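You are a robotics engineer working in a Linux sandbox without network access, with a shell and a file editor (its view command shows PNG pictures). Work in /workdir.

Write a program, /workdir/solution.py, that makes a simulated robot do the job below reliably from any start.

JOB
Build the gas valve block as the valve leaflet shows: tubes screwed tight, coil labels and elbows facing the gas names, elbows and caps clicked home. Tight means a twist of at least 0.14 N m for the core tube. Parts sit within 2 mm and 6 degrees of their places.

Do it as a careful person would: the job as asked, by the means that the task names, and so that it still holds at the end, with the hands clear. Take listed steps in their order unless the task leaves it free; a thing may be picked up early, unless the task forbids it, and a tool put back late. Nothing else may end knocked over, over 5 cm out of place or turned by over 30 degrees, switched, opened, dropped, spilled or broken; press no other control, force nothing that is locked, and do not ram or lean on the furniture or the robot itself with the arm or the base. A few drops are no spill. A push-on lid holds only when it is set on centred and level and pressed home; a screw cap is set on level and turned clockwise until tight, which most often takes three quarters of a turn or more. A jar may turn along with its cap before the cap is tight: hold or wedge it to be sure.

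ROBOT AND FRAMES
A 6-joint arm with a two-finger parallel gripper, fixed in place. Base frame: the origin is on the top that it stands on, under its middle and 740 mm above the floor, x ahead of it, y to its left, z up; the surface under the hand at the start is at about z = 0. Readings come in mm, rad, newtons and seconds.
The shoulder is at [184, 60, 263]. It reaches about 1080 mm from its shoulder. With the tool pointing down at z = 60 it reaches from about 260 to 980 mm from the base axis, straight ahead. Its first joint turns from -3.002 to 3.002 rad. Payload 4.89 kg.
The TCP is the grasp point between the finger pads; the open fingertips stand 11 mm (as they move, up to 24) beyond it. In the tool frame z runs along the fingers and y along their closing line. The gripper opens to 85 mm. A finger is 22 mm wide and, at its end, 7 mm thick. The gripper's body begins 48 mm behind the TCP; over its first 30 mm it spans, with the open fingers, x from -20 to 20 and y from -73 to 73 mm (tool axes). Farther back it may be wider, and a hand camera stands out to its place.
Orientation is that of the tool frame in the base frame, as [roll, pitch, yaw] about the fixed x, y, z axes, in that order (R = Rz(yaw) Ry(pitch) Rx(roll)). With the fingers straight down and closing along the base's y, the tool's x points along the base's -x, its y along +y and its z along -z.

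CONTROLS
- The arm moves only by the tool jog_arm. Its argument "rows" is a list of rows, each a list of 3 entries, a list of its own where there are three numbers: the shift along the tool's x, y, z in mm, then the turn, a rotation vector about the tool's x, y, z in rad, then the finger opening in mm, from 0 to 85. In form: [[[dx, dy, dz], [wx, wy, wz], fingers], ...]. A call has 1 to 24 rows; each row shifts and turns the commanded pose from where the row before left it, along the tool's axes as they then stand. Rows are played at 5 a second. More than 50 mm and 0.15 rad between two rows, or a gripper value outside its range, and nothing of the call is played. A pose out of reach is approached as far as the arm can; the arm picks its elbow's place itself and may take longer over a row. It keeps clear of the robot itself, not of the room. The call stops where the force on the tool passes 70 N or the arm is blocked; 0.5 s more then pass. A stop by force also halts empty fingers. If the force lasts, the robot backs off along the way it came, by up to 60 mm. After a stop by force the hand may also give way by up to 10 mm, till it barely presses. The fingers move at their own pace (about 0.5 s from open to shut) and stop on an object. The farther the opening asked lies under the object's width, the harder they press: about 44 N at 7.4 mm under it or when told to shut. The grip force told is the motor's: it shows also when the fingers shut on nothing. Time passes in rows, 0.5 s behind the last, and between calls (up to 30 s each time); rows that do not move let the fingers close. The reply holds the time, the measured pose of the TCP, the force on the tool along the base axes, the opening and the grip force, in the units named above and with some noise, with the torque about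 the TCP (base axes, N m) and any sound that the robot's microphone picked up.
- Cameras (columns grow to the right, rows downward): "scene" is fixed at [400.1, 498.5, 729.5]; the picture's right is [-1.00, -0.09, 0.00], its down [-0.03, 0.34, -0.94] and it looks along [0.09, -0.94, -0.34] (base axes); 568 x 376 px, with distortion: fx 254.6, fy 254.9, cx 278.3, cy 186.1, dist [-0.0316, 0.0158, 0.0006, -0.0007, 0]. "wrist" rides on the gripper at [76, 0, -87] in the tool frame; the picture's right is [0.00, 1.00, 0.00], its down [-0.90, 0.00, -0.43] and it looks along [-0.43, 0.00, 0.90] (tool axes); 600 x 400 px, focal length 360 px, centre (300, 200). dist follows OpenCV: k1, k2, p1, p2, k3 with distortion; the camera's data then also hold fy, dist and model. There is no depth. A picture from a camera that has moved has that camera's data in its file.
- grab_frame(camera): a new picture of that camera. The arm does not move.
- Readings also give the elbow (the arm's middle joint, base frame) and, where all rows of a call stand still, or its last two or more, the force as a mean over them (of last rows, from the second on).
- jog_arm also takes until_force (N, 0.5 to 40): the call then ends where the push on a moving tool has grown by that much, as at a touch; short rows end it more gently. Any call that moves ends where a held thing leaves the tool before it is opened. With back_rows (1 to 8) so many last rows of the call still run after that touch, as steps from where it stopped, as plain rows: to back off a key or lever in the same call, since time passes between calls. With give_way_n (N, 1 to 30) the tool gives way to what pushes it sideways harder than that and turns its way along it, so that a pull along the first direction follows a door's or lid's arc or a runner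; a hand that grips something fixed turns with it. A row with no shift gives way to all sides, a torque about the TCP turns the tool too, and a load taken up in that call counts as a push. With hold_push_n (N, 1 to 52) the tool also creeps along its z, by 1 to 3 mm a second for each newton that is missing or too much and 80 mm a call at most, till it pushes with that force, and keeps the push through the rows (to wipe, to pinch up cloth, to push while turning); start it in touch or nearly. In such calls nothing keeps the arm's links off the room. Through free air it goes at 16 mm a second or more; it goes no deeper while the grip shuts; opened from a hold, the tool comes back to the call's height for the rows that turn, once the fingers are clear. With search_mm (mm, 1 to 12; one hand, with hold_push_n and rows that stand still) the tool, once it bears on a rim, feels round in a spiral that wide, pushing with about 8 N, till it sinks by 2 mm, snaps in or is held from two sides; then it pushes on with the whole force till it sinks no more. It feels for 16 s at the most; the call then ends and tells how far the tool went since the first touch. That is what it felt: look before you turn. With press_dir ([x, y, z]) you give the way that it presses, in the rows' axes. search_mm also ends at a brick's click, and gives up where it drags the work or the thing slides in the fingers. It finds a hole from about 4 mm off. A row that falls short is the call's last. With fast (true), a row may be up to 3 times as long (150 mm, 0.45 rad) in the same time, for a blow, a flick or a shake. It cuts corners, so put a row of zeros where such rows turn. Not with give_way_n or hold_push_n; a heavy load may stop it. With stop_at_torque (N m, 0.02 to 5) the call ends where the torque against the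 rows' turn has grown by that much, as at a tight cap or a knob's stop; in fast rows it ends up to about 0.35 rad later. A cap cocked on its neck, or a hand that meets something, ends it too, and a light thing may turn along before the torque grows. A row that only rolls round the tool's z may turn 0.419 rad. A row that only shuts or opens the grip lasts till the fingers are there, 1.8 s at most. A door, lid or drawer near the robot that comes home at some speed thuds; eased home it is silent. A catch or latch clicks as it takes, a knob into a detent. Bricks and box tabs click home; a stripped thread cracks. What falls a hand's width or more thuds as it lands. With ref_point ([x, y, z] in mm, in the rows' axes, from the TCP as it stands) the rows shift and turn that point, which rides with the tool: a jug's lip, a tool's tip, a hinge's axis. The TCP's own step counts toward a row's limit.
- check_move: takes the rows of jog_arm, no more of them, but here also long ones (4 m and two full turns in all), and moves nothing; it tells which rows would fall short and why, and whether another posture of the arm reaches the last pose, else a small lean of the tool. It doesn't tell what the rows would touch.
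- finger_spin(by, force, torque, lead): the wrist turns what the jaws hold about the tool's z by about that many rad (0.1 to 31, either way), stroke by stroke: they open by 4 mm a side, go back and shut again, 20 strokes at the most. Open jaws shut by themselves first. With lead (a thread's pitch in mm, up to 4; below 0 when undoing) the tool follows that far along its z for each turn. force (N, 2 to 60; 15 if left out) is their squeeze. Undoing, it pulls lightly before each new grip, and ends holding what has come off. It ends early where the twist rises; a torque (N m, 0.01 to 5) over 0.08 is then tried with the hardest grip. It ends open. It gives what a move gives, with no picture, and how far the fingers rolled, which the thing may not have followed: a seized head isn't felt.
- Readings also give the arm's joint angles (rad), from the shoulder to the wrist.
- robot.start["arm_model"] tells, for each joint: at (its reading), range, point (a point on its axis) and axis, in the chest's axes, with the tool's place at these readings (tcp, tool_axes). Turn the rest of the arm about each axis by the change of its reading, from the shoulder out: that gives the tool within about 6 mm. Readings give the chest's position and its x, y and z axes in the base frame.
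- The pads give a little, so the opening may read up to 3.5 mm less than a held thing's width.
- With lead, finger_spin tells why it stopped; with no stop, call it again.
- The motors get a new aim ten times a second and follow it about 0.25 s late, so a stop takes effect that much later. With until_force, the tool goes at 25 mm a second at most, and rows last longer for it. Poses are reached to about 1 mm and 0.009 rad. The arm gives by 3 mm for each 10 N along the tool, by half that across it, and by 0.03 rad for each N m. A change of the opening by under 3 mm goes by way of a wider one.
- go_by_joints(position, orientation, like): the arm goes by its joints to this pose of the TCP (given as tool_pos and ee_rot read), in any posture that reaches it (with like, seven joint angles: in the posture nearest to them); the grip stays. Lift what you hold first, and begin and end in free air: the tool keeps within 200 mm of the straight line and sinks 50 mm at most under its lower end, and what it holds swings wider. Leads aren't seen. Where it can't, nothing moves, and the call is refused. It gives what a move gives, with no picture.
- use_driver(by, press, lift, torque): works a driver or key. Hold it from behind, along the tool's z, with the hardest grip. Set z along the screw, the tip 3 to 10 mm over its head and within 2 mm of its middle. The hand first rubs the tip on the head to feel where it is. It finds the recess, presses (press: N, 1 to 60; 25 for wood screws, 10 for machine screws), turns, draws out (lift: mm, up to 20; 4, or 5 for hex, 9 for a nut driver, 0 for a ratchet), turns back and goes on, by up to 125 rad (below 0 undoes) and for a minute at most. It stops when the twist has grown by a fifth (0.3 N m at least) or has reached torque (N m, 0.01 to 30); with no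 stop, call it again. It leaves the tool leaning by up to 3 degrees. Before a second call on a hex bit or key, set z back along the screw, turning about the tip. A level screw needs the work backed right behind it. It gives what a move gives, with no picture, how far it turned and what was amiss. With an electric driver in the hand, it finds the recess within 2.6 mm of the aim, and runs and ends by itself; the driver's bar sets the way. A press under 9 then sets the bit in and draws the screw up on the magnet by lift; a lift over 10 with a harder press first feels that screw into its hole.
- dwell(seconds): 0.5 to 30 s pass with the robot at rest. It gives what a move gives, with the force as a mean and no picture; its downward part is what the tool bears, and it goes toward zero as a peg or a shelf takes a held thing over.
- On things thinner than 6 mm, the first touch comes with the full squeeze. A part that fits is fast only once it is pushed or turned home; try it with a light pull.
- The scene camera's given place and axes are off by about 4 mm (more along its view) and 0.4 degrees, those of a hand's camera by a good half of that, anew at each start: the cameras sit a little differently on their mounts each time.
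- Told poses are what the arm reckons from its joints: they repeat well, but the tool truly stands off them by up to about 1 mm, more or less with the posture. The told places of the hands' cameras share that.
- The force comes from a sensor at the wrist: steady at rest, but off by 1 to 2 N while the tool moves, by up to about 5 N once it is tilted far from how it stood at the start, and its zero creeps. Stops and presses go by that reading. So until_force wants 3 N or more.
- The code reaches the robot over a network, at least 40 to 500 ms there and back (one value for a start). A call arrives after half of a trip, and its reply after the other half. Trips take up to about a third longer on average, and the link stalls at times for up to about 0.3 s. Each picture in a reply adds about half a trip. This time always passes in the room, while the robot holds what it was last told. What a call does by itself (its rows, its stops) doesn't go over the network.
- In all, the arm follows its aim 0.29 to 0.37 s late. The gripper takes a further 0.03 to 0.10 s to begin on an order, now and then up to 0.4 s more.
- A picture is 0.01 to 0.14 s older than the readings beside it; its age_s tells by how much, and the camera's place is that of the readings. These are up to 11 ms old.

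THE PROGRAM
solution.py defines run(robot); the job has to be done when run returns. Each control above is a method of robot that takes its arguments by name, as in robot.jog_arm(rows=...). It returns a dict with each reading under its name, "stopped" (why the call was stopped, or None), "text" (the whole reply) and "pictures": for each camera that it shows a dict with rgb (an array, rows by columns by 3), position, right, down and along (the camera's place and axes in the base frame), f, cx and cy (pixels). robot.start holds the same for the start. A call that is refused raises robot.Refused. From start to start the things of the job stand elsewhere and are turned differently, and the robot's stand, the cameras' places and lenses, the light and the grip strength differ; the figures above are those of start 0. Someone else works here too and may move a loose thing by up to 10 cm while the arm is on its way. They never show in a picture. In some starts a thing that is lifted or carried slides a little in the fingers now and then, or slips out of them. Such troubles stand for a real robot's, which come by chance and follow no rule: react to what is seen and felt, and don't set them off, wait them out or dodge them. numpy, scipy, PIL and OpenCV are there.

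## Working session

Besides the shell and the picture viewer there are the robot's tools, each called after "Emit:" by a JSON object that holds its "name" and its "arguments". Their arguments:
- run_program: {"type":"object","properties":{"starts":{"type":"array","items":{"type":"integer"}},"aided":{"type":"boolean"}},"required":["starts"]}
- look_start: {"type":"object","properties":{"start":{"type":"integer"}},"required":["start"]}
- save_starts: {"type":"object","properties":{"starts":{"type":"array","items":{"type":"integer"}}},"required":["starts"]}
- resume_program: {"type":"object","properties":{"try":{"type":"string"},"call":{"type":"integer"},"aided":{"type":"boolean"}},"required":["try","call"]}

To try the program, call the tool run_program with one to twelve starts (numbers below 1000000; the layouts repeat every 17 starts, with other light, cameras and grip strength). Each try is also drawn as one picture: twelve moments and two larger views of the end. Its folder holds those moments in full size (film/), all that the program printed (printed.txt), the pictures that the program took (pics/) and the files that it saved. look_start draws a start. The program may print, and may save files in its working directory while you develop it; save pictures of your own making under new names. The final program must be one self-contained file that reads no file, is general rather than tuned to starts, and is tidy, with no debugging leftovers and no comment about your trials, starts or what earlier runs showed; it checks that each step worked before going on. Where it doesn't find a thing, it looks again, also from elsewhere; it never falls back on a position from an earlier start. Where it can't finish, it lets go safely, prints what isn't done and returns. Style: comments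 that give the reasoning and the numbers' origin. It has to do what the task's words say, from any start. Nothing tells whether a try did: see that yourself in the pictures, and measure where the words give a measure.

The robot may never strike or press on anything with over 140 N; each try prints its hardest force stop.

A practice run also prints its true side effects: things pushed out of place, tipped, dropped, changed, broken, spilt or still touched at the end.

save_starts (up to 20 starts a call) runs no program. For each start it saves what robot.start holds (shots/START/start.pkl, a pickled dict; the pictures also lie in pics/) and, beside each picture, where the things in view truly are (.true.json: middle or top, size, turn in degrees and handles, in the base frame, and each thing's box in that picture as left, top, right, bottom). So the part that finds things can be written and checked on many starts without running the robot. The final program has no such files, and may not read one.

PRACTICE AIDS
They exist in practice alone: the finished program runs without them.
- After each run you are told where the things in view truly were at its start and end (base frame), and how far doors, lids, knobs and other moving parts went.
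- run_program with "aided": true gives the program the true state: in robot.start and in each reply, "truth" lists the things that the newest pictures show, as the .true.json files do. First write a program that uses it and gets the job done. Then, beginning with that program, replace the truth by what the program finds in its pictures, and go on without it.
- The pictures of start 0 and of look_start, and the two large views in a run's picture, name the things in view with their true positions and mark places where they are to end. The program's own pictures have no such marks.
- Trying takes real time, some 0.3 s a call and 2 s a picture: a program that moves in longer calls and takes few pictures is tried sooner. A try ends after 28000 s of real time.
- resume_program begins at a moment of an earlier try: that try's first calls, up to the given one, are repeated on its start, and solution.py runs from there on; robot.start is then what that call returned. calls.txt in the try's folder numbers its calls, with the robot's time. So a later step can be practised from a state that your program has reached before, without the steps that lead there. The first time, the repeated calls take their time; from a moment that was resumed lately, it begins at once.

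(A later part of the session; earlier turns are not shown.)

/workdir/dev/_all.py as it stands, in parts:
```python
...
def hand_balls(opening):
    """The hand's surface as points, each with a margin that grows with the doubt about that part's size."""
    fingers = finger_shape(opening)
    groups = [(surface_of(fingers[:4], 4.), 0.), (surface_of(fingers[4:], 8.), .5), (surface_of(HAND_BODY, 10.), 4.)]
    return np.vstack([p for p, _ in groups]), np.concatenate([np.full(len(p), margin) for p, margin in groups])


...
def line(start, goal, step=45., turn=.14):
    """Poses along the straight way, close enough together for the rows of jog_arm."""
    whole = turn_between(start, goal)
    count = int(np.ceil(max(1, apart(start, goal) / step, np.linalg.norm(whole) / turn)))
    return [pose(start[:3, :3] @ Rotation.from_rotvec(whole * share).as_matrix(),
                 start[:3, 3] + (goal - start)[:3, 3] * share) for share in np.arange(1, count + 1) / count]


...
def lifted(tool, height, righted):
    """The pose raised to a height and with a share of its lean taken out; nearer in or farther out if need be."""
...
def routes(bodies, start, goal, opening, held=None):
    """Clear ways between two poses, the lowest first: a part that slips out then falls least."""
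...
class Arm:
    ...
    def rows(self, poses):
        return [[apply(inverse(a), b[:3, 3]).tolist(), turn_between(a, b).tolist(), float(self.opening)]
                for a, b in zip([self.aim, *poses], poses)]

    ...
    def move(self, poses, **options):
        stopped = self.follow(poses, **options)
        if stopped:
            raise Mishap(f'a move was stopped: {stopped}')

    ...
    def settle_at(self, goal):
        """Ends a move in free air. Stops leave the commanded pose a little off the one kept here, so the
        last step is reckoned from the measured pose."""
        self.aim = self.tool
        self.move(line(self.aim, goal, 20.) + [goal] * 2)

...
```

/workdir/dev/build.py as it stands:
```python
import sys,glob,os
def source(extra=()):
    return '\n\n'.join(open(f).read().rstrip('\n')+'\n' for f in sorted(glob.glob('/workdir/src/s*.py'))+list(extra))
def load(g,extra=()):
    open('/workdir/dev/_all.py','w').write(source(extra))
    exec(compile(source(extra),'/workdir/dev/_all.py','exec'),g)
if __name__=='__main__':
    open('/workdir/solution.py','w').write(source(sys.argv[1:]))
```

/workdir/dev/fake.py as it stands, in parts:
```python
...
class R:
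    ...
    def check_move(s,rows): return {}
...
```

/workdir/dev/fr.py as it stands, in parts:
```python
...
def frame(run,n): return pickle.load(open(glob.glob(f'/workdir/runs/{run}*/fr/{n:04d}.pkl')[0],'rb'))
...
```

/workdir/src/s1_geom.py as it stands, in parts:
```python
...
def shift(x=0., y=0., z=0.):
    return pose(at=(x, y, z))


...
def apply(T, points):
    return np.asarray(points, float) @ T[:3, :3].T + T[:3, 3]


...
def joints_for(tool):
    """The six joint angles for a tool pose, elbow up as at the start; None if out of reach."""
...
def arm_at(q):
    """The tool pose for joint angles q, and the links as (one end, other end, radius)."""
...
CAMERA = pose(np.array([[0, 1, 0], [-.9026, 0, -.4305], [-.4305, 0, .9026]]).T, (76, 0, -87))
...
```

Emit:
{"name": "run_program", "arguments": {"starts": [127,128,129,130,131,132,133,134,135,137,139,142], "aided": true}}

```text
start 127: the program ran to its end; ended at 1185 s after 448 calls; force stops 0; side effects: none; picture: runs/016_start127/film.png
truly, at the start (base frame, mm): valve plunger middle [671.0, -423.0, 20.0], turned 163.0 degrees; valve coil middle [250.0, -155.0, 17.0], turned 170.0 degrees; valve plunger middle [494.0, -411.0, 20.0], turned 50.0 degrees; valve coil middle [454.0, -169.0, 17.0], turned -87.0 degrees; valve plunger middle [518.0, -116.0, 20.0], turned -64.0 degrees; valve coil middle [202.0, -281.0, 22.0], turned -33.0 degrees; core tube middle [876.0, -385.0, 30.0], turned 42.0 degrees; coil cap middle [350.0, -181.0, 6.0], turned 147.0 degrees; green hose elbow middle [885.0, -436.0, 8.0], turned 75.0 degrees; core tube middle [696.0, -161.0, 30.0], turned 34.0 degrees; coil cap middle [122.0, -290.0, 6.0], turned 23.0 degrees; red hose elbow middle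 [753.0, -425.0, 8.0], turned -99.0 degrees; core tube middle [850.0, -223.0, 30.0], turned 34.0 degrees; coil cap middle [424.0, -391.0, 6.0], turned 66.0 degrees; blue hose elbow middle [619.0, -401.0, 9.0], turned 73.0 degrees; gas manifold middle [500.0, -290.0, 22.0], turned -180.0 degrees
truly, at the end (base frame, mm): valve coil middle [434.0, -313.0, 72.0], turned 180.0 degrees; valve coil middle [566.0, -312.0, 72.0], turned -180.0 degrees; valve coil middle [500.0, -313.0, 72.0], turned -180.0 degrees; core tube middle [434.0, -307.0, 67.0], turned 31.0 degrees; coil cap middle [566.0, -307.0, 96.0], turned 155.0 degrees; green hose elbow middle [566.0, -257.0, 46.0], turned -179.0 degrees; core tube middle [566.0, -307.0, 67.0], turned 21.0 degrees; coil cap middle [434.0, -307.0, 96.0], turned 67.0 degrees; red hose elbow middle [500.0, -257.0, 46.0], turned -179.0 degrees; core tube middle [500.0, -307.0, 67.0], turned 28.0 degrees; coil cap middle [500.0, -307.0, 96.0], turned 82.0 degrees; blue hose elbow middle [434.0, -257.0, 46.0], turned 180.0 degrees; gas manifold middle [500.0, -289.0, 22.0], turned -180.0 degrees; coil rack middle [265.0, -290.0, 8.0], turned -180.0 degrees; plunger rack middle [735.0, -290.0, 10.0], turned -180.0 degrees; valve leaflet middle [509.0, -545.0, 133.0], turned -180.0 degrees
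The valve block is built.
calls 448 cpu 125

start 128: the program did not end by itself; ended at 100 s after 70 calls; force stops 0; side effects: none; picture: runs/016_start128/film.png
truly, at the start (base frame, mm): valve plunger middle [690.0, -101.0, 20.0], turned 75.0 degrees; valve coil middle [214.0, -307.0, 22.0], turned 71.0 degrees; valve plunger middle [524.0, -205.0, 20.0], turned 159.0 degrees; valve coil middle [280.0, -413.0, 17.0], turned -79.0 degrees; valve plunger middle [782.0, -154.0, 20.0], turned 75.0 degrees; valve coil middle [430.0, -392.0, 17.0], turned -170.0 degrees; core tube middle [789.0, -407.0, 30.0], turned 55.0 degrees; coil cap middle [489.0, -400.0, 6.0], turned -16.0 degrees; green hose elbow middle [689.0, -172.0, 8.0], turned 22.0 degrees; core tube middle [601.0, -198.0, 30.0], turned 70.0 degrees; coil cap middle [363.0, -166.0, 6.0], turned -90.0 degrees; red hose elbow middle [844.0, -266.0, 8.0], turned -158.0 degrees; core tube middle [873.0, -326.0, 30.0], turned -172.0 degrees; coil cap middle [577.0, -146.0, 6.0], turned -139.0 degrees; blue hose elbow middle [894.0, -268.0, 9.0], turned -87.0 degrees; gas manifold middle [500.0, -290.0, 22.0], turned -180.0 degrees
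truly, at the end (base frame, mm): valve plunger middle [690.0, -101.0, 20.0], turned 75.0 degrees; valve coil middle [214.0, -307.0, 22.0], turned 71.0 degrees; valve plunger middle [524.0, -205.0, 20.0], turned 159.0 degrees; valve coil middle [280.0, -413.0, 17.0], turned -79.0 degrees; valve plunger middle [782.0, -154.0, 20.0], turned 75.0 degrees; valve coil middle [430.0, -392.0, 17.0], turned -170.0 degrees; core tube middle [789.0, -407.0, 30.0], turned 55.0 degrees; coil cap middle [489.0, -400.0, 6.0], turned -16.0 degrees; green hose elbow middle [689.0, -172.0, 8.0], turned 22.0 degrees; core tube middle [601.0, -198.0, 30.0], turned 70.0 degrees; coil cap middle [363.0, -166.0, 6.0], turned -90.0 degrees; red hose elbow middle [844.0, -266.0, 8.0], turned -158.0 degrees; core tube middle [873.0, -326.0, 30.0], turned -172.0 degrees; coil cap middle [577.0, -146.0, 6.0], turned -139.0 degrees; blue hose elbow middle [894.0, -268.0, 9.0], turned -87.0 degrees; plunger rack middle [735.0, -290.0, 10.0], turned -180.0 degrees

start 129: the simulator could not run this start; take another

start 130: the program ran to its end; ended at 1054 s after 654 calls; force stops 0; side effects: none; picture: runs/016_start130/film.png
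truly, at the start (base frame, mm): valve plunger middle [134.0, 906.0, 20.0], turned -42.0 degrees; valve coil middle [59.0, 477.0, 17.0], turned 166.0 degrees; valve plunger middle [23.0, 813.0, 20.0], turned 64.0 degrees; valve coil middle [109.0, 630.0, 17.0], turned 109.0 degrees; valve plunger middle [123.0, 977.0, 20.0], turned 65.0 degrees; valve coil middle [119.0, 306.0, 17.0], turned -110.0 degrees; core tube middle [142.0, 846.0, 30.0], turned 50.0 degrees; coil cap middle [122.0, 511.0, 6.0], turned 92.0 degrees; green hose elbow middle [57.0, 738.0, 8.0], turned -32.0 degrees; core tube middle [117.0, 565.0, 30.0], turned -159.0 degrees; coil cap middle [365.0, 602.0, 6.0], turned -165.0 degrees; red hose elbow middle [449.0, 897.0, 8.0], turned -59.0 degrees; core tube middle [347.0, 776.0, 30.0], turned -47.0 degrees; coil cap middle [274.0, 237.0, 6.0], turned -90.0 degrees; blue hose elbow middle [408.0, 941.0, 9.0], turned -7.0 degrees; gas manifold middle [240.0, 650.0, 22.0], turned -90.0 degrees
truly, at the end (base frame, mm): valve plunger middle [145.0, 883.0, 6.0], turned 27.0 degrees; core tube middle [-62.0, 570.0, 30.0], turned 54.0 degrees; green hose elbow middle [57.0, 738.0, 8.0], turned -32.0 degrees; coil cap middle [365.0, 602.0, 6.0], turned -165.0 degrees; red hose elbow middle [449.0, 897.0, 8.0], turned -59.0 degrees; coil cap middle [274.0, 237.0, 6.0], turned -90.0 degrees; blue hose elbow middle [408.0, 941.0, 9.0], turned -7.0 degrees; plunger rack middle [255.0, 876.0, 10.0], turned -92.0 degrees; valve leaflet middle [499.0, 641.0, 133.0], turned -91.0 degrees; gas manifold middle [240.0, 650.0, 22.0], turned -90.0 degrees
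plunger, green station: the part slipped out
plunger, red station: the part slipped out
plunger, blue station: no such part is in reach
plunger, blue station: no such part is in reach
plunger, blue station: no such part is in reach
plunger, blue station: no such part is in reach
plunger, blue station: no such part is in reach
plunger, blue station: no such part is in reach
plunger, blue station: no such part is in reach
plunger, blue station: no such part is in reach
plunger, blue station: no such part is in reach
plunger, blue station: no such part is in reach
plunger, blue station: no such part is in reach
Stopped: the plunger of the blue station could not be fitted.
Not done: plunger (blue), core tube (green), core tube (red), core tube (blue), green elbow (green), red elbow (red), blue elbow (blue), coil (green), coil (red), coil (blue), cap (green), cap (red), cap (blue)
calls 654 cpu 152

start 131: the program ran to its end; ended at 1617 s after 743 calls; force stops 0; side effects: none; picture: runs/016_start131/film.png
truly, at the start (base frame, mm): valve plunger middle [348.0, 720.0, 20.0], turned -59.0 degrees; valve coil middle [40.0, 563.0, 17.0], turned 170.0 degrees; valve plunger middle [361.0, 930.0, 20.0], turned -98.0 degrees; valve coil middle [43.0, 487.0, 17.0], turned 57.0 degrees; valve plunger middle [53.0, 622.0, 20.0], turned 76.0 degrees; valve coil middle [128.0, 212.0, 17.0], turned 177.0 degrees; core tube middle [127.0, 623.0, 30.0], turned 103.0 degrees; coil cap middle [351.0, 462.0, 6.0], turned -89.0 degrees; green hose elbow middle [67.0, 849.0, 8.0], turned -71.0 degrees; core tube middle [209.0, 931.0, 30.0], turned -5.0 degrees; coil cap middle [299.0, 232.0, 6.0], turned 61.0 degrees; red hose elbow middle [104.0, 782.0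, 8.0], turned -47.0 degrees; core tube middle [95.0, 736.0, 30.0], turned -131.0 degrees; coil cap middle [102.0, 380.0, 6.0], turned 52.0 degrees; blue hose elbow middle [361.0, 527.0, 9.0], turned 52.0 degrees; gas manifold middle [240.0, 600.0, 22.0], turned -90.0 degrees
truly, at the end (base frame, mm): valve coil middle [263.0, 666.0, 72.0], turned -90.0 degrees; valve coil middle [262.0, 533.0, 72.0], turned -90.0 degrees; valve coil middle [263.0, 599.0, 72.0], turned -91.0 degrees; core tube middle [257.0, 665.0, 67.0], turned 103.0 degrees; coil cap middle [257.0, 665.0, 96.0], turned -70.0 degrees; green hose elbow middle [207.0, 665.0, 46.0], turned -91.0 degrees; core tube middle [257.0, 533.0, 67.0], turned -10.0 degrees; coil cap middle [257.0, 533.0, 96.0], turned 103.0 degrees; red hose elbow middle [207.0, 599.0, 46.0], turned -89.0 degrees; core tube middle [257.0, 599.0, 67.0], turned -141.0 degrees; coil cap middle [257.0, 599.0, 96.0], turned 42.0 degrees; blue hose elbow middle [206.0, 533.0, 46.0], turned -90.0 degrees; gas manifold middle [239.0, 599.0, 22.0], turned -90.0 degrees; coil rack middle [240.0, 365.0, 8.0], turned -90.0 degrees; plunger rack middle [240.0, 835.0, 10.0], turned -90.0 degrees; valve leaflet middle [492.0, 649.0, 133.0], turned -92.0 degrees
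red elbow, red station: the fingers met something
red elbow, red station: the fingers met something
red elbow, red station: the fingers met something
red elbow, red station: the fingers met something
red elbow, red station: the fingers met something
red elbow, red station: the fingers met something
coil, blue station: it does not sit right
coil, blue station: the part does not stand where it was put
The valve block is built.
calls 743 cpu 156

start 132: the program ran to its end; ended at 1065 s after 441 calls; force stops 0; side effects: none; picture: runs/016_start132/film.png
truly, at the start (base frame, mm): valve plunger middle [897.0, -238.0, 20.0], turned -66.0 degrees; valve coil middle [225.0, -333.0, 22.0], turned 112.0 degrees; valve plunger middle [617.0, -173.0, 20.0], turned -36.0 degrees; valve coil middle [356.0, -390.0, 17.0], turned 154.0 degrees; valve plunger middle [654.0, -173.0, 20.0], turned 157.0 degrees; valve coil middle [485.0, -188.0, 17.0], turned 56.0 degrees; core tube middle [751.0, -188.0, 30.0], turned 80.0 degrees; coil cap middle [346.0, -168.0, 6.0], turned -138.0 degrees; green hose elbow middle [816.0, -143.0, 8.0], turned -156.0 degrees; core tube middle [864.0, -349.0, 30.0], turned 178.0 degrees; coil cap middle [574.0, -164.0, 6.0], turned 164.0 degrees; red hose elbow middle [659.0, -106.0, 8.0], turned -146.0 degrees; core tube middle [455.0, -408.0, 30.0], turned -138.0 degrees; coil cap middle [288.0, -284.0, 11.0], turned 57.0 degrees; blue hose elbow middle [836.0, -421.0, 9.0], turned 95.0 degrees; gas manifold middle [500.0, -290.0, 22.0], turned -180.0 degrees
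truly, at the end (base frame, mm): valve coil middle [434.0, -313.0, 72.0], turned -180.0 degrees; valve coil middle [500.0, -313.0, 72.0], turned -180.0 degrees; valve coil middle [565.0, -313.0, 72.0], turned 179.0 degrees; core tube middle [500.0, -307.0, 67.0], turned 67.0 degrees; coil cap middle [500.0, -307.0, 96.0], turned -133.0 degrees; green hose elbow middle [566.0, -257.0, 46.0], turned 179.0 degrees; core tube middle [434.0, -307.0, 67.0], turned 160.0 degrees; coil cap middle [566.0, -308.0, 96.0], turned 149.0 degrees; red hose elbow middle [500.0, -257.0, 46.0], turned 179.0 degrees; core tube middle [566.0, -308.0, 67.0], turned -118.0 degrees; coil cap middle [434.0, -307.0, 96.0], turned 69.0 degrees; blue hose elbow middle [434.0, -257.0, 46.0], turned -180.0 degrees; gas manifold middle [500.0, -289.0, 22.0], turned 180.0 degrees; coil rack middle [260.0, -273.0, 8.0], turned 176.0 degrees; valve leaflet middle [500.0, -540.0, 133.0], turned 180.0 degrees; plunger rack middle [744.0, -294.0, 10.0], turned 179.0 degrees
The valve block is built.
calls 441 cpu 118

start 133: the simulator could not run this start; take another

start 134: the program ran to its end; ended at 1225 s after 506 calls; force stops 0; side effects: none; picture: runs/016_start134/film.png
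truly, at the start (base frame, mm): valve plunger middle [194.0, 664.0, 20.0], turned 0.0 degrees; valve coil middle [387.0, 251.0, 17.0], turned -69.0 degrees; valve plunger middle [125.0, 624.0, 20.0], turned -53.0 degrees; valve coil middle [143.0, 496.0, 17.0], turned -42.0 degrees; valve plunger middle [126.0, 735.0, 20.0], turned -5.0 degrees; valve coil middle [227.0, 200.0, 17.0], turned -92.0 degrees; core tube middle [189.0, 978.0, 30.0], turned -52.0 degrees; coil cap middle [412.0, 328.0, 6.0], turned -148.0 degrees; green hose elbow middle [115.0, 596.0, 8.0], turned 135.0 degrees; core tube middle [139.0, 882.0, 30.0], turned 55.0 degrees; coil cap middle [407.0, 500.0, 6.0], turned -114.0 degrees; red hose elbow middle [174.0, 681.0, 8.0], turned 119.0 degrees; core tube middle [390.0, 681.0, 30.0], turned 78.0 degrees; coil cap middle [191.0, 555.0, 6.0], turned -137.0 degrees; blue hose elbow middle [41.0, 708.0, 9.0], turned -139.0 degrees; red guide post middle [386.0, 112.0, 43.0], turned -90.0 degrees
truly, at the end (base frame, mm): valve coil middle [313.0, 534.0, 72.0], turned -91.0 degrees; valve coil middle [312.0, 666.0, 72.0], turned -90.0 degrees; valve coil middle [313.0, 600.0, 72.0], turned -90.0 degrees; core tube middle [307.0, 534.0, 67.0], turned -71.0 degrees; coil cap middle [307.0, 666.0, 96.0], turned -119.0 degrees; green hose elbow middle [257.0, 666.0, 46.0], turned -89.0 degrees; core tube middle [307.0, 600.0, 67.0], turned 29.0 degrees; coil cap middle [307.0, 534.0, 96.0], turned -99.0 degrees; red hose elbow middle [257.0, 600.0, 46.0], turned -90.0 degrees; core tube middle [307.0, 666.0, 67.0], turned 78.0 degrees; coil cap middle [307.0, 600.0, 96.0], turned -139.0 degrees; blue hose elbow middle [257.0, 534.0, 46.0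], turned -91.0 degrees; gas manifold middle [289.0, 600.0, 22.0], turned -90.0 degrees; coil rack middle [259.0, 351.0, 8.0], turned -90.0 degrees; plunger rack middle [283.0, 847.0, 10.0], turned -91.0 degrees; valve leaflet middle [551.0, 496.0, 133.0], turned -88.0 degrees
coil, blue station: it does not sit right
The valve block is built.
calls 506 cpu 125

start 135: the program did not end by itself; ended at 490 s after 228 calls; force stops 0; side effects: none; picture: runs/016_start135/film.png
truly, at the start (base frame, mm): valve plunger middle [433.0, -498.0, 20.0], turned 6.0 degrees; valve coil middle [368.0, -520.0, 17.0], turned -116.0 degrees; valve plunger middle [342.0, -562.0, 20.0], turned 23.0 degrees; valve coil middle [105.0, -318.0, 20.0], turned -180.0 degrees; valve plunger middle [98.0, -603.0, 20.0], turned -146.0 degrees; valve coil middle [-8.0, -501.0, 17.0], turned 66.0 degrees; core tube middle [429.0, -888.0, 30.0], turned 47.0 degrees; coil cap middle [186.0, -315.0, 6.0], turned 1.0 degrees; green hose elbow middle [540.0, -689.0, 16.0], turned -50.0 degrees; core tube middle [235.0, -741.0, 30.0], turned -28.0 degrees; coil cap middle [-131.0, -380.0, 6.0], turned 82.0 degrees; red hose elbow middle [225.0, -897.0, 8.0], turned -45.0 degrees; core tube middle [204.0, -674.0, 30.0], turned -78.0 degrees; coil cap middle [16.0, -303.0, 11.0], turned -124.0 degrees; blue hose elbow middle [508.0, -816.0, 9.0], turned -158.0 degrees
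truly, at the end (base frame, mm): valve plunger middle [160.0, -525.0, 47.0], turned -16.0 degrees; valve coil middle [-8.0, -501.0, 17.0], turned 66.0 degrees; core tube middle [429.0, -888.0, 30.0], turned 47.0 degrees; green hose elbow middle [540.0, -689.0, 16.0], turned -50.0 degrees; coil cap middle [-131.0, -380.0, 6.0], turned 82.0 degrees; red hose elbow middle [225.0, -897.0, 8.0], turned -45.0 degrees; coil cap middle [16.0, -303.0, 11.0], turned -124.0 degrees; blue hose elbow middle [508.0, -816.0, 9.0], turned -158.0 degrees; plunger rack middle [385.0, -725.0, 10.0], turned 135.0 degrees
core tube, green station: the part slipped out

start 137: the program ran to its end; ended at 1274 s after 460 calls; force stops 0; side effects: none; picture: runs/016_start137/film.png
truly, at the start (base frame, mm): valve plunger middle [448.0, 857.0, 20.0], turned -64.0 degrees; valve coil middle [118.0, 427.0, 17.0], turned 63.0 degrees; valve plunger middle [385.0, 819.0, 20.0], turned -49.0 degrees; valve coil middle [410.0, 329.0, 17.0], turned 102.0 degrees; valve plunger middle [183.0, 583.0, 20.0], turned -96.0 degrees; valve coil middle [181.0, 501.0, 17.0], turned -141.0 degrees; core tube middle [383.0, 604.0, 30.0], turned 3.0 degrees; coil cap middle [341.0, 136.0, 6.0], turned 179.0 degrees; green hose elbow middle [426.0, 944.0, 8.0], turned -16.0 degrees; core tube middle [153.0, 648.0, 30.0], turned -132.0 degrees; coil cap middle [406.0, 269.0, 6.0], turned 130.0 degrees; red hose elbow middle [448.0, 734.0, 8.0], turned 67.0 degrees; core tube middle [412.0, 699.0, 30.0], turned 23.0 degrees; coil cap middle [151.0, 242.0, 6.0], turned -62.0 degrees; blue hose elbow middle [262.0, 892.0, 9.0], turned -47.0 degrees; gas manifold middle [290.0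, 550.0, 22.0], turned -90.0 degrees
truly, at the end (base frame, mm): valve coil middle [313.0, 550.0, 72.0], turned -90.0 degrees; valve coil middle [314.0, 484.0, 72.0], turned -90.0 degrees; valve coil middle [313.0, 615.0, 72.0], turned -90.0 degrees; core tube middle [308.0, 616.0, 67.0], turned 2.0 degrees; coil cap middle [308.0, 550.0, 96.0], turned -131.0 degrees; green hose elbow middle [258.0, 615.0, 46.0], turned -88.0 degrees; core tube middle [308.0, 484.0, 67.0], turned -156.0 degrees; coil cap middle [308.0, 616.0, 96.0], turned 165.0 degrees; red hose elbow middle [258.0, 550.0, 46.0], turned -91.0 degrees; core tube middle [308.0, 550.0, 67.0], turned 29.0 degrees; coil cap middle [308.0, 484.0, 96.0], turned -55.0 degrees; blue hose elbow middle [258.0, 484.0, 46.0], turned -90.0 degrees; gas manifold middle [290.0, 550.0, 22.0], turned -90.0 degrees; coil rack middle [290.0, 315.0, 8.0], turned -90.0 degrees; plunger rack middle [253.0, 779.0, 10.0], turned -93.0 degrees; valve leaflet middle [564.0, 508.0, 133.0], turned -91.0 degrees
The valve block is built.
calls 460 cpu 110

start 139: the program ran to its end; ended at 1242 s after 473 calls; force stops 0; side effects: none; picture: runs/016_start139/film.png
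truly, at the start (base frame, mm): valve plunger middle [901.0, -154.0, 20.0], turned -67.0 degrees; valve coil middle [234.0, -301.0, 22.0], turned 85.0 degrees; valve plunger middle [944.0, -165.0, 20.0], turned 56.0 degrees; valve coil middle [582.0, -42.0, 17.0], turned -61.0 degrees; valve plunger middle [638.0, -354.0, 20.0], turned 80.0 degrees; valve coil middle [509.0, -121.0, 17.0], turned 169.0 degrees; core tube middle [901.0, -262.0, 30.0], turned -113.0 degrees; coil cap middle [208.0, -439.0, 6.0], turned -140.0 degrees; green hose elbow middle [588.0, -348.0, 8.0], turned 99.0 degrees; core tube middle [521.0, -348.0, 30.0], turned -158.0 degrees; coil cap middle [281.0, -174.0, 11.0], turned -84.0 degrees; red hose elbow middle [739.0, -389.0, 8.0], turned 94.0 degrees; core tube middle [888.0, -93.0, 30.0], turned -156.0 degrees; coil cap middle [434.0, -338.0, 6.0], turned 99.0 degrees; blue hose elbow middle [714.0, -95.0, 9.0], turned -123.0 degrees; gas manifold middle [550.0, -240.0, 22.0], turned -180.0 degrees
truly, at the end (base frame, mm): valve coil middle [484.0, -262.0, 72.0], turned 180.0 degrees; valve coil middle [550.0, -263.0, 72.0], turned 180.0 degrees; valve coil middle [615.0, -263.0, 72.0], turned 179.0 degrees; core tube middle [550.0, -257.0, 67.0], turned -136.0 degrees; coil cap middle [550.0, -257.0, 96.0], turned -92.0 degrees; green hose elbow middle [616.0, -207.0, 46.0], turned -179.0 degrees; core tube middle [616.0, -257.0, 67.0], turned -141.0 degrees; coil cap middle [484.0, -257.0, 96.0], turned -69.0 degrees; red hose elbow middle [550.0, -207.0, 46.0], turned 179.0 degrees; core tube middle [484.0, -257.0, 67.0], turned -179.0 degrees; coil cap middle [616.0, -257.0, 96.0], turned 109.0 degrees; blue hose elbow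 middle [484.0, -206.0, 46.0], turned -179.0 degrees; gas manifold middle [550.0, -239.0, 22.0], turned 180.0 degrees; coil rack middle [315.0, -240.0, 8.0], turned 180.0 degrees; plunger rack middle [785.0, -240.0, 10.0], turned -180.0 degrees; valve leaflet middle [474.0, -502.0, 133.0], turned -180.0 degrees
red elbow, red station: the part is not between the fingers
The valve block is built.
calls 473 cpu 116

start 142: the program ran to its end; ended at 594 s after 329 calls; force stops 0; side effects: none; picture: runs/016_start142/film.png
truly, at the start (base frame, mm): valve plunger middle [170.0, -290.0, 20.0], turned -146.0 degrees; valve coil middle [171.0, -501.0, 17.0], turned -114.0 degrees; valve coil middle [142.0, -756.0, 17.0], turned -66.0 degrees; valve plunger middle [157.0, -203.0, 20.0], turned 124.0 degrees; valve coil middle [385.0, -804.0, 17.0], turned -25.0 degrees; core tube middle [392.0, -37.0, 30.0], turned 167.0 degrees; coil cap middle [302.0, -752.0, 6.0], turned -167.0 degrees; green hose elbow middle [141.0, -346.0, 8.0], turned -100.0 degrees; core tube middle [389.0, -342.0, 30.0], turned -3.0 degrees; coil cap middle [455.0, -664.0, 6.0], turned -86.0 degrees; red hose elbow middle [165.0, -245.0, 8.0], turned -79.0 degrees; core tube middle [446.0, -143.0, 30.0], turned -71.0 degrees; coil cap middle [170.0, -659.0, 6.0], turned 64.0 degrees; blue hose elbow middle [366.0, -65.0, 16.0], turned -77.0 degrees; gas manifold middle [290.0, -400.0, 22.0], turned -90.0 degrees; valve leaflet middle [541.0, -420.0, 133.0], turned -90.0 degrees
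truly, at the end (base frame, mm): valve plunger middle [308.0, -334.0, 47.0], turned -129.0 degrees; valve coil middle [171.0, -501.0, 17.0], turned -114.0 degrees; valve plunger middle [154.0, -160.0, 20.0], turned -68.0 degrees; valve coil middle [142.0, -756.0, 17.0], turned -66.0 degrees; valve plunger middle [157.0, -203.0, 20.0], turned 124.0 degrees; valve coil middle [385.0, -804.0, 17.0], turned -25.0 degrees; core tube middle [392.0, -37.0, 30.0], turned 167.0 degrees; coil cap middle [302.0, -752.0, 6.0], turned -167.0 degrees; green hose elbow middle [141.0, -346.0, 8.0], turned -100.0 degrees; core tube middle [389.0, -342.0, 30.0], turned -3.0 degrees; coil cap middle [455.0, -664.0, 6.0], turned -86.0 degrees; red hose elbow middle [165.0, -245.0, 8.0], turned -79.0 degrees; core tube middle [446.0, -143.0, 30.0], turned -71.0 degrees; coil cap middle [170.0, -659.0, 6.0], turned 64.0 degrees; blue hose elbow middle [366.0, -65.0, 16.0], turned -77.0 degrees; gas manifold middle [290.0, -400.0, 22.0], turned -90.0 degrees
plunger, red station: no such part is in reach
plunger, red station: no such part is in reach
plunger, red station: no such part is in reach
plunger, red station: no such part is in reach
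plunger, red station: no such part is in reach
plunger, red station: no such part is in reach
plunger, red station: no such part is in reach
plunger, red station: no such part is in reach
plunger, red station: no such part is in reach
plunger, red station: no such part is in reach
plunger, red station: no such part is in reach
plunger, red station: no such part is in reach
Stopped: the plunger of the red station could not be fitted.
Not done: plunger (red), plunger (blue), core tube (green), core tube (red), core tube (blue), green elbow (green), red elbow (red), blue elbow (blue), coil (green), coil (red), coil (blue), cap (green), cap (red), cap (blue)
calls 329 cpu 115
```

```bash
cd /workdir; free -m; for s in 128 135; do echo == $s; ls runs/016_start$s; cat runs/016_start$s/printed.txt | tail -5; tail -5 runs/016_start$s/log.txt | cut -c1-200; tail -2 runs/016_start$s/calls.txt; done; ls runs | grep 016; dmesg 2>/dev/null | tail -5; cat /sys/fs/cgroup/memory.max /sys/fs/cgroup/memory.events /sys/fs/cgroup/memory.peak 2>/dev/null
```

```text
               total        used        free      shared  buff/cache   available
Mem:            3984         361        3035          13         813        3623
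Swap:              0           0           0
== 128
calls.txt
film
film.png
fr
log.txt
pics
printed.txt
solution.py
      #65 t94 jog 3  -> [-269.7 -191.6  259.3] F[-0.7  0.1 -1.4] w85.2  
      #66 grab wrist
      #68 t97 jog 5  -> [-437.1 -188.6  258.4] F[-0.6 -0.2 -0.7] w85.2  
      #69 t99 jog 3  -> [-436.9 -188.2  258.9] F[-0.8  0.1 -0.5] w85.2  
      #70 grab wrist
69 98.8 s jog_arm
70 99.3 s grab_frame
== 135
calls.txt
film
film.png
fr
log.txt
pics
printed.txt
solution.py
core tube, green station: the part slipped out
          #224 grab wrist
          #226 t487 jog 13  -> [-418.6 -160.6  257.9] F[-0.5  1.   0.5] w84.7  
          #227 t489 jog 3  -> [-419.5 -159.9  259.5] F[-0.4  0.7  0.7] w84.7  
          #228 grab wrist
        lying core tube 15 cpu 0:
227 489.1 s jog_arm
228 489.7 s grab_frame
016_start127
016_start128
016_start129
016_start130
016_start131
016_start132
016_start133
016_start134
016_start135
016_start137
016_start139
016_start142
```

```bash
cd /workdir && grep -n "lying\|fallen\|CONFIRMED\|REJECTED\|MISHAP\|> carry\|GONE" runs/016_start142/log.txt | sed 's/  */ /g' | cut -c1-260 | head -24; echo; grep -n "lying\|fallen\|CONFIRMED\|REJECTED\|MISHAP\|> carry\|GONE\|0.0 stopped" runs/016_start130/log.txt | sed 's/  */ /g' | cut -c1-230 | sed -n 8,45p
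```

```text
59: lying coil 12 cpu 4: <coil [ 358.5 -150.6 -0.1] t0> e0.70 c0.78 <coil [ 98.5 -121.5 -0.1] t0> e0.69 c0.75 <coil [408.3 94.7 -0.1] t0> e0.68 c0.74 
60: lying green elbow 12 cpu 1: <green elbow [ -47.1 -153.9 7.9] t90> e0.64 c0.83 
61: lying red elbow 12 cpu 1: <red elbow [-165.5 -127.8 7.9] t90> e0.61 c0.81 
62: lying blue elbow 12 cpu 0: <blue elbow [-336.8 85.5 7.9] t90> e0.60 c0.38 
63: lying core tube 12 cpu 1: <core tube [-363.4 103.9 -0.1] t0> e0.76 c0.64 <core tube [-58.2 101.1 -0.1] t0> e0.74 c0.64 <core tube [-257.2 157.7 -0.1] t0> e0.73 c0.61 
64: lying cap 12 cpu 0: <cap [ 258.7 -117.4 -0.1] t0> e0.94 c0.99 <cap [263.8 166.7 -0.1] t0> e0.91 c0.95 <cap [351.4 14.3 -0.1] t0> e0.91 c0.93 
65: lying plunger 12 cpu 2: <plunger [-110.8 -117.4 -0.1] t0> e0.77 c0.38 <plunger [-240.3 -134.9 -0.1] t0> e0.71 c0.27 <plunger [-240.6 -135. -0.1] t0> e0.59 c0.26 <plunger [-198.2 -130.8 -0.1] t0> e0.55 c0.27 
68: > carry <plunger [-110.8 -117.4 -0.1] t0> <move c3.4 w12 o28 lean 0/0> <target [-66. 20. 27.]> True
339: ! MISHAP the plunger of the red station could not be fitted
340: ! MISHAP the plunger of the red station could not be fitted

68: > carry <plunger [-256.4 -105. -0.2] t0> <move c3.4 w12 o28 lean 0/0> <target [-66. 20. 27.]> True
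79: ! MISHAP the part slipped out
82: #79 t93 jog 4 {'until_force': 15} -> [-256.6 -104.4 98.4] F[ 0.5 -0.3 -0.2] w0.0 stopped in row 1: the held thing left the tool 
101: lying plunger 3 cpu 0: <plunger [-250.5 -101.5 5.8] t90> e0.81 c0.93 [err [ 0.5 -0.1 -0.1] tilt 90/90]
113: CONFIRMED <plunger [-250.5 -101.6 5.8] t90> e0.80 c0.84 [err [ 0.3 -0.2 -0.1] tilt 90/90]
114: > carry <plunger [-163. -215.1 -0.2] t0> <move c3.2 w12 o28 lean 0/0> <target [-66. 20. 27.]> True
144: > carry <plunger [-327.9 -115.9 -0.2] t0> <move c4.3 w12 o28 lean 15/15> <target [ 0. 20. 27.]> True
154: #137 t197 jog 9 -> [-304.9 -125.6 100.5] F[ 0.2 -0.9 0.6] w0.0 stopped in row 9: the held thing left the tool 
155: ! MISHAP the part slipped out
177: lying plunger 3 cpu 0: <plunger [-304.6 -117.9 5.8] t90> e0.78 c0.86 [err [-0.1 -0.5 -0.1] tilt 90/90]
189: CONFIRMED <plunger [-304.6 -117.5 5.8] t90> e0.79 c0.83 [err [ 0.2 -0.7 -0.1] tilt 90/90]
190: > carry <plunger [-304.6 -117.5 5.8] t90> <move c16.1 w12 o28 lean 30/60> <target [ 80. -300. 0.]> False
211: > carry <plunger [ 80.6 -301.4 0.2] t0> <move c3.2 w12 o28 lean 0/0> <target [ 0. 20. 27.]> True
242: > carry <core tube [-196.5 -96. -0.2] t0> <move c2.4 w17 o33 lean 0/0> <target [ 80. -300. 0.]> False
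322: recheck <red elbow [-254.4 204.5 7.8] t90> moved 3.3 e0.32 c0.90 [err [ 1.9 0.5 -0. ] tilt 90/90 yaw 68] GONE
324: lying red elbow 3 cpu 0:
325: fallen red elbow 3 cpu 16:
363: lying red elbow 15 cpu 1: <red elbow [-253.2 201.5 7.8] t90> e0.68 c0.92 [err [-0.4 0. -0. ] tilt 90/90 yaw 74] <red elbow [-253.4 202. 7.8] t90> e0.59 c0.90 [err [-0.1 0. -0. ] tilt 90/90 yaw 72]
377: CONFIRMED <red elbow [-253.6 202.2 7.8] t90> e0.79 c0.90 [err [ 0.2 0.3 -0. ] tilt 90/90 yaw 73]
418: recheck <red elbow [-255.3 203.8 7.8] t90> moved 2.7 e0.33 c0.90 [err [ 1.7 1.2 -0. ] tilt 90/90 yaw 70] GONE
420: lying red elbow 3 cpu 0: <red elbow [-255.8 203.7 7.8] t180> e0.66 c0.93 [err [-5.5 0.4 7.5] tilt 180/90 yaw -107]
433: CONFIRMED <red elbow [-253.7 201.8 7.8] t90> e0.77 c0.90 [err [-0. 0.1 0. ] tilt 90/90 yaw -43]
495: recheck <red elbow [-254.8 204.4 7.8] t90> moved 2.9 e0.34 c0.89 [err [2. 0.7 0. ] tilt 90/90 yaw -48] GONE
497: lying red elbow 3 cpu 0:
498: fallen red elbow 3 cpu 8: <red elbow [ 0.1 -17.8 41. ] t155> e0.48 c0.87 [err [-240.1 -247.4 36.4] tilt 155/90 yaw 151]
510: REJECTED
548: lying red elbow 18 cpu 0: <red elbow [-253.8 201.1 7.8] t90> e0.69 c0.92 [err [-0.8 0.4 -0. ] tilt 90/90 yaw 73]
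562: CONFIRMED <red elbow [-253.7 202.1 7.8] t90> e0.78 c0.90 [err [ 0.1 0.2 -0. ] tilt 90/90 yaw 73]
623: recheck <red elbow [-255.4 204.9 7.8] t90> moved 3.6 e0.37 c0.86 [err [ 2.5 1.1 -0. ] tilt 90/90 yaw 68] GONE
625: lying red elbow 3 cpu 0:
626: fallen red elbow 3 cpu 10:
664: lying red elbow 15 cpu 0: <red elbow [-253.5 201.4 7.8] t90> e0.70 c0.92 [err [-0.4 0.1 -0. ] tilt 90/90 yaw 73]
678: CONFIRMED <red elbow [-253.8 201.8 7.8] t90> e0.79 c0.89 [err [ 0. 0.3 -0. ] tilt 90/90 yaw 73]
679: ! MISHAP the plunger of the blue station could not be fitted
680: ! MISHAP the plunger of the blue station could not be fitted
```

View /workdir/runs/016_start130/film.png

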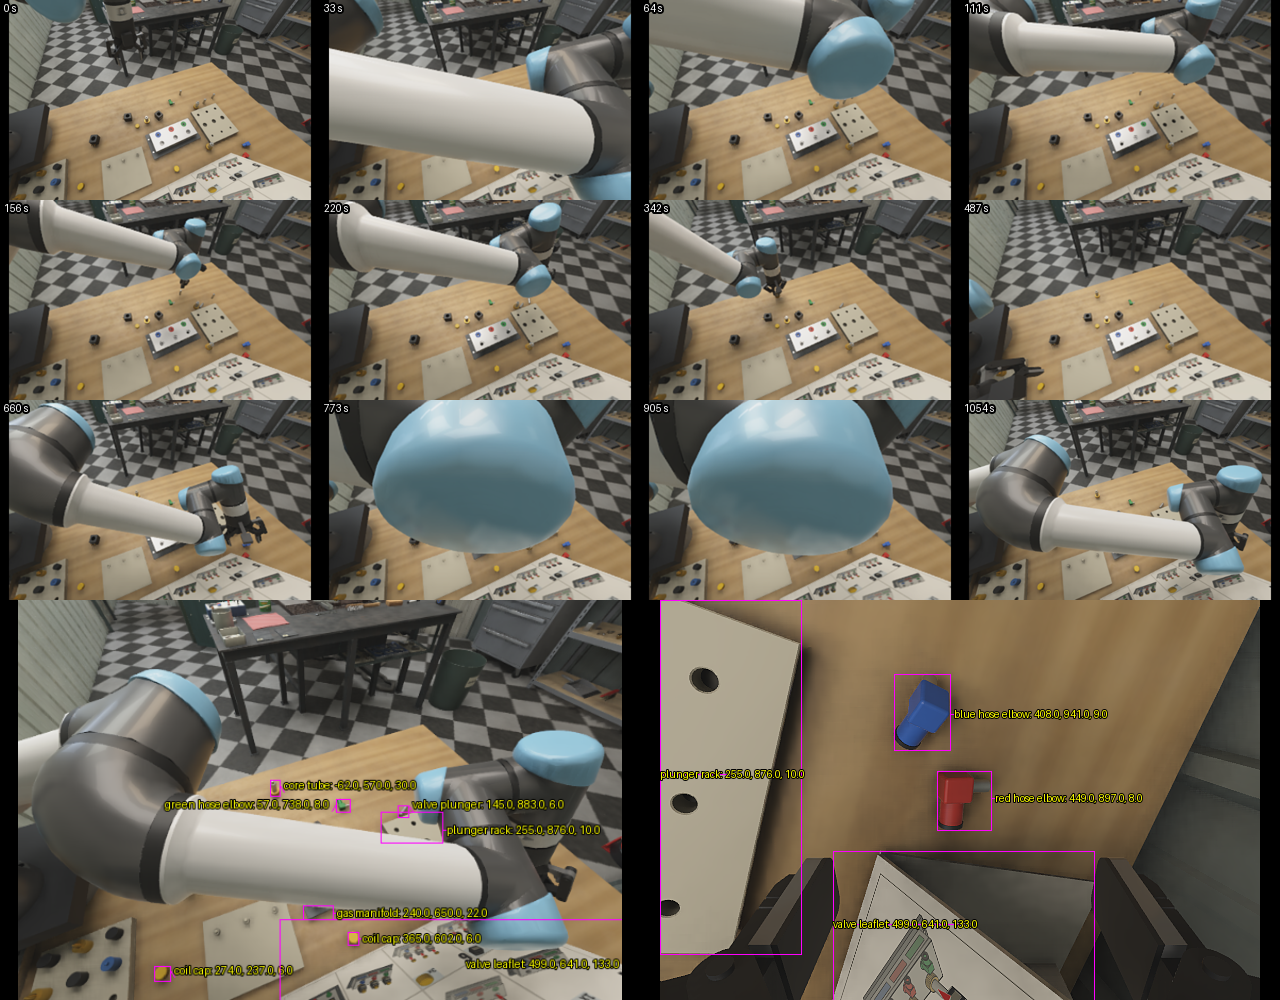

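```bash
cd /workdir && grep -n "MISHAP\|> carry <red\|GONE\|CONFIRMED" runs/016_start131/log.txt | sed 's/  */ /g' | cut -c1-200 | uniq -f1 | head -40; grep -n -m1 -B9 "fingers met" runs/016_start131/log.txt | sed 's/  */ /g' | cut -c1-170;  grep -n -m1 -B11 "not between" runs/016_start139/log.txt | sed 's/  */ /g' | cut -c1-170
```

```text
391: > carry <red elbow [-186.2 -143.6 8. ] t90> <move c15.9 w32 o48 lean 60/30> <target [ 0. -22. 53.]> True
400: ! MISHAP the fingers met something
424: > carry <red elbow [-186.1 -143.5 8. ] t90> <move c15.8 w32 o48 lean 60/30> <target [ 0. -22. 53.]> True
433: ! MISHAP the fingers met something
457: > carry <red elbow [-185.9 -143.5 8. ] t90> <move c15.7 w32 o48 lean 60/30> <target [ 0. -22. 53.]> True
466: ! MISHAP the fingers met something
490: > carry <red elbow [-186.1 -143.8 8. ] t90> <move c15.6 w32 o48 lean 60/30> <target [ 0. -22. 53.]> True
499: ! MISHAP the fingers met something
523: > carry <red elbow [-186.1 -143.7 8. ] t90> <move c17.0 w32 o48 lean 60/30> <target [ -0. -22. 53.]> True
532: ! MISHAP the fingers met something
556: > carry <red elbow [-186. -143.7 8. ] t90> <move c16.9 w32 o48 lean 60/30> <target [ 0. -22. 53.]> True
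565: ! MISHAP the fingers met something
589: > carry <red elbow [-186.1 -143.5 8. ] t90> <move c11.8 w32 o48 lean 30/60> <target [ 0. -22. 56.]> False
619: > carry <red elbow [ 0. -22. 54.] t0> <move c4.7 w16 o32 lean 15/15> <target [ -0. -22. 56.]> False
903: recheck <coil [ 26.7 -190.9 14.7] t53> moved 1.4 e0.04 c0.56 [err [-10.1 -18.7 3.5] tilt 53/0 yaw 1] GONE
904: ! MISHAP the part does not stand where it was put
938: CONFIRMED <coil [ 18.9 -186.4 0. ] t0> e0.72 c0.86 [err [ 0.2 -1. 0. ] tilt 0/0 yaw 1]
391- > carry <red elbow [-186.2 -143.6 8. ] t90> <move c15.9 w32 o48 lean 60/30> <target [ 0. -22. 53.]> True
392- > pick <red elbow [-186.2 -143.6 8. ] t90> <move c15.9 w32 o48 lean 60/30>
393- #268 t754 jog 24 -> [-155. -161.9 57.9] F[-0.2 0.3 -3.7] w24.0 
394- #269 t756 jog 5 -> [-146. -205.8 55. ] F[ 0. 0.9 -4.1] w24.0 
395- #270 t758 jog 3 -> [-147.5 -205.7 55. ] F[-0.3 0.3 -5.1] w48.6 
396- #271 grab wrist
397- recheck <red elbow [-185.9 -143.9 8. ] t90> moved 0.5 e0.73 c0.93 [err [ 0.8 -1.6 -0. ] tilt 90/90 yaw 74] 
398- #272 t760 jog 3 -> [-146.4 -204.8 53.8] F[ 0. 0.4 -4.9] w48.6 
399- #273 t763 jog 3 {'until_force': 6.0} -> [-173.6 -161.2 35.8] F[-0.1 -0.2 -5.2] w48.6 
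400: ! MISHAP the fingers met something
355- > fill red elbow red
356- > carry <red elbow [-197.7 159.3 7.9] t90> <move c4.9 w32 o48 lean 0/0> <target [ 83.3 -301.2 8. ]> False
357- > pick <red elbow [-197.7 159.3 7.9] t90> <move c4.9 w32 o48 lean 0/0>
358- #245 t766 jog 8 -> [-199.6 151.3 91. ] F[ 0.4 -0.4 -0.4] w40.3 
359- #246 t768 jog 3 -> [-200. 151.7 89.9] F[-0.4 -0.9 0.1] w48.3 
360- #247 grab wrist
361- recheck <red elbow [-197.7 160. 7.9] t90> moved 0.7 e0.77 c0.90 [err [-0.3 -0.6 -0. ] tilt 90/90 yaw 73] 
362- #248 t771 jog 3 -> [-200. 151.7 89.9] F[ 0. -0.9 0.5] w48.3 
363- #249 t774 jog 3 {'until_force': 6.0} -> [-199. 151.8 30.2] F[ 1.2 -0.1 0.3] w48.3 
364- #250 t776 jog 2 -> [-198.9 151.7 30. ] F[ 0. -0.3 0.2] w0.0 
365- #251 t778 jog 2 -> [-199. 151.7 30. ] F[ 0.3 -0.5 0.5] w48.6 
366: ! MISHAP the part is not between the fingers
```

```bash
cd /workdir && sed -n '366,420p' runs/016_start139/log.txt | grep -v "jog\|grab" | sed 's/  */ /g' | cut -c1-200 | head -14; grep -n "check SHORT" runs/016*/log.txt | cut -c1-250 | head -5; cd dev; export OMP_NUM_THREADS=1; python - <<'E'
from fr import *
p=frame('016_start131',271); T=p['tool']
for d in (0,20,40,60):
    t=T@shift(z=d); q=joints_for(t); print(d,t[:3,3],q,[(round(min(a[2],b[2])),r) for a,b,r in arm_at(q)[1]], apply(t,hand_balls(48)[0])[:,2].min(), apply(t,CAMERA[:3,3]))
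print(T)
E
sed -n '/> carry <red elbow \[-186.1 -143.5    8. \] t90> <move c11.8/,+12p' /workdir/runs/016_start131/log.txt | sed 's/  */ /g' | cut -c1-150
```

```text
 ! MISHAP the part is not between the fingers
 ! MISHAP the part is not between the fingers
 > recover
 > come_free
 > follow_block
 > sight_block [2]
 recheck <red elbow [-195.2 160.8 7.9] t90> moved 0.4 e0.02 c0.00 [err [-13.3 92.7 -0. ] tilt 90/90 yaw 70] GONE
 > hunt [3] surveyed=False
 lying red elbow 3 cpu 0: <red elbow [-209.7 253.8 7.9] t90> e0.66 c0.87 [err [ 0. -0.6 -0. ] tilt 90/90 yaw 72]
 > confirm <red elbow [-209.7 253.8 7.9] t90>
 = [3] 
 CONFIRMED <red elbow [-209.2 254.3 7.9] t90> e0.74 c0.86 [err [-0.5 -1.1 -0. ] tilt 90/90 yaw 72]
 > carry <red elbow [-209.2 254.3 7.9] t90> <move c12.3 w31 o47 lean 30/30> <target [ 83.3 -301.2 8. ]> False
 > pick <red elbow [-209.2 254.3 7.9] t90> <move c12.3 w31 o47 lean 30/30>
0 [ 32.4 746.2  55. ] [ 1.69  1.09  1.47  3.07  2.54 -2.15] [(263, 72), (458, 72), (128, 55), (128, 52), (114, 52), (131, 48)] 34.65950206248925 [ -1.23 730.02 164.33]
20 [ 48.04 753.64  45.  ] [ 1.67  1.13  1.45  3.1   2.52 -2.19] [(263, 72), (446, 72), (116, 55), (116, 52), (100, 52), (121, 48)] 24.656145128358357 [ 14.4  737.46 154.32]
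40 [ 63.68 761.08  34.99] [ 1.65  1.16  1.42  3.13  2.51 -2.23] [(263, 72), (435, 72), (103, 55), (103, 52), (87, 52), (111, 48)] 14.652788194227472 [ 30.04 744.9  144.32]
60 [ 79.31 768.52  24.99] [ 1.62  1.19  1.39  3.16  2.5  -2.26] [(263, 72), (422, 72), (91, 55), (91, 52), (74, 52), (101, 48)] 4.649431260096581 [ 45.68 752.35 134.31]
[[  0.45   0.43   0.78  32.4 ]
 [  0.21  -0.9    0.37 746.2 ]
 [  0.87  -0.    -0.5   55.  ]
 [  0.     0.     0.     1.  ]]
 > carry <red elbow [-186.1 -143.5 8. ] t90> <move c11.8 w32 o48 lean 30/60> <target [ 0. -22. 56.]> False
 > pick <red elbow [-186.1 -143.5 8. ] t90> <move c11.8 w32 o48 lean 30/60>
 #442 t1060 jog 8 -> [-160. -178.2 81.3] F[ 0.5 -0.1 -2.3] w48.6 
 #443 t1062 jog 3 -> [-160.1 -178. 81.5] F[ 0.5 0.2 -1.7] w48.6 
 #444 grab wrist
 recheck <red elbow [-186.3 -143.5 8. ] t90> moved 0.2 e0.81 c0.92 [err [ 1. -1.1 -0. ] tilt 90/90 yaw 74] 
 #445 t1064 jog 3 -> [-159.5 -177.5 81.7] F[ 0.2 0.1 -2.2] w48.6 
 #446 t1067 jog 3 {'until_force': 6.0} -> [-172.6 -149.8 29.1] F[-0.1 0.2 -1.1] w48.6 
 #447 t1068 jog 2 -> [-172.5 -149.9 29.4] F[ 0.1 0.5 -1. ] w32.3 
 = [-173.3 -150.8 29.4] 
 #448 t1070 jog 6 -> [-172.8 -150.4 84. ] F[-0.7 -0.3 -2.5] w32.3 
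 > insert [ 620.9 -235.2 56. ] 10.0
 #450 t1077 jog 24 -> [-31.9 -52. 136. ] F[ 0.4 -0.2 -4.5] w32.3 
```

```bash
cd /workdir && cat > /tmp/exp.py <<'E'
def run(robot):
    arm=Arm(robot)
    T=np.array([[0.45,0.43,0.78,32.4],[0.21,-0.9,0.37,746.2],[0.87,0,-0.5,55.],[0,0,0,1]]); T[:3,:3]=Rotation.from_matrix(T[:3,:3]).as_matrix()
    up=shift(z=200)@T
    arm.move(line(arm.aim,lifted(arm.aim,360,0)))
    path=next(routes([],arm.aim,up,48)); arm.opening=48; arm.move(path); arm.settle_at(up)
    for dz in (200,230,240,260):
        ps=line(arm.aim,shift(z=-dz)@up@shift(z=60)@shift(*(T[2,:3]*30)),30)
        r=robot.check_move(rows=arm.rows(ps)); print(dz,ps[-1][:3,3].round(),[round(min(a[2],b[2])) for a,b,r in arm_at(joints_for(ps[-1]))[1]],r['text'][:500])
E
python dev/build.py /tmp/exp.py; sed -n '/coil, blue/q;p' /dev/null; grep -n "sit right" -B14 runs/016_start134/printed.txt | head -3; grep -n "> inspect" -A24 runs/016_start134/log.txt | grep "rate coil" | sed 's/  */ /g' | head -8; grep -n "> inspect" -A24 runs/016_start131/log.txt | grep "rate coil" | sed 's/  */ /g' | head -8
```

```text
1:coil, blue station: it does not sit right
620- rate coil [-66. 20. 54.9] 236 e0.85 c0.82 [err [-0.7 -0. -0.1] tilt 0/0 yaw -0]
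623- rate coil [ 0. 20. 55.3] 241 e0.83 c0.81 [err [-1.7 0. 0.4] tilt 0/0 yaw 0]
703- rate coil [-66. 20. 54.9] 234 e0.84 c0.83 [err [-0.6 0.1 -0.1] tilt 0/0 yaw -0]
706- rate coil [-0. 20. 55.2] 243 e0.83 c0.80 [err [-1.6 0.2 0.3] tilt 0/0 yaw 0]
825- rate coil [-66. 20. 55.2] 194 e0.85 c0.77 [err [-0.6 0.1 0.2] tilt 0/0 yaw -0]
828- rate coil [-0. 20. 55.5] 197 e0.83 c0.74 [err [-1.6 0.1 0.6] tilt 0/0 yaw 0]
873- rate coil [-66. 20. 55.5] 223 e0.81 c0.81 [err [-0.1 -2.1 0.5] tilt 0/0 yaw -0]
876- rate coil [-0. 20. 55.6] 245 e0.82 c0.82 [err [-0.3 -1.1 0.6] tilt 0/0 yaw 1]
989- rate coil [-66. 20. 55.5] 230 e0.81 c0.84 [err [-0. -2.4 0.5] tilt 0/0 yaw -0]
992- rate coil [-0. 20. 55.6] 241 e0.81 c0.81 [err [-0.2 -1.4 0.6] tilt 0/0 yaw 1]
1110- rate coil [-66. 20. 56.] 185 e0.82 c0.76 [err [-0.1 -2.3 1. ] tilt 0/0 yaw -0]
1113- rate coil [-0. 20. 56.1] 197 e0.82 c0.76 [err [-0.3 -1.3 1.1] tilt 0/0 yaw 1]
```

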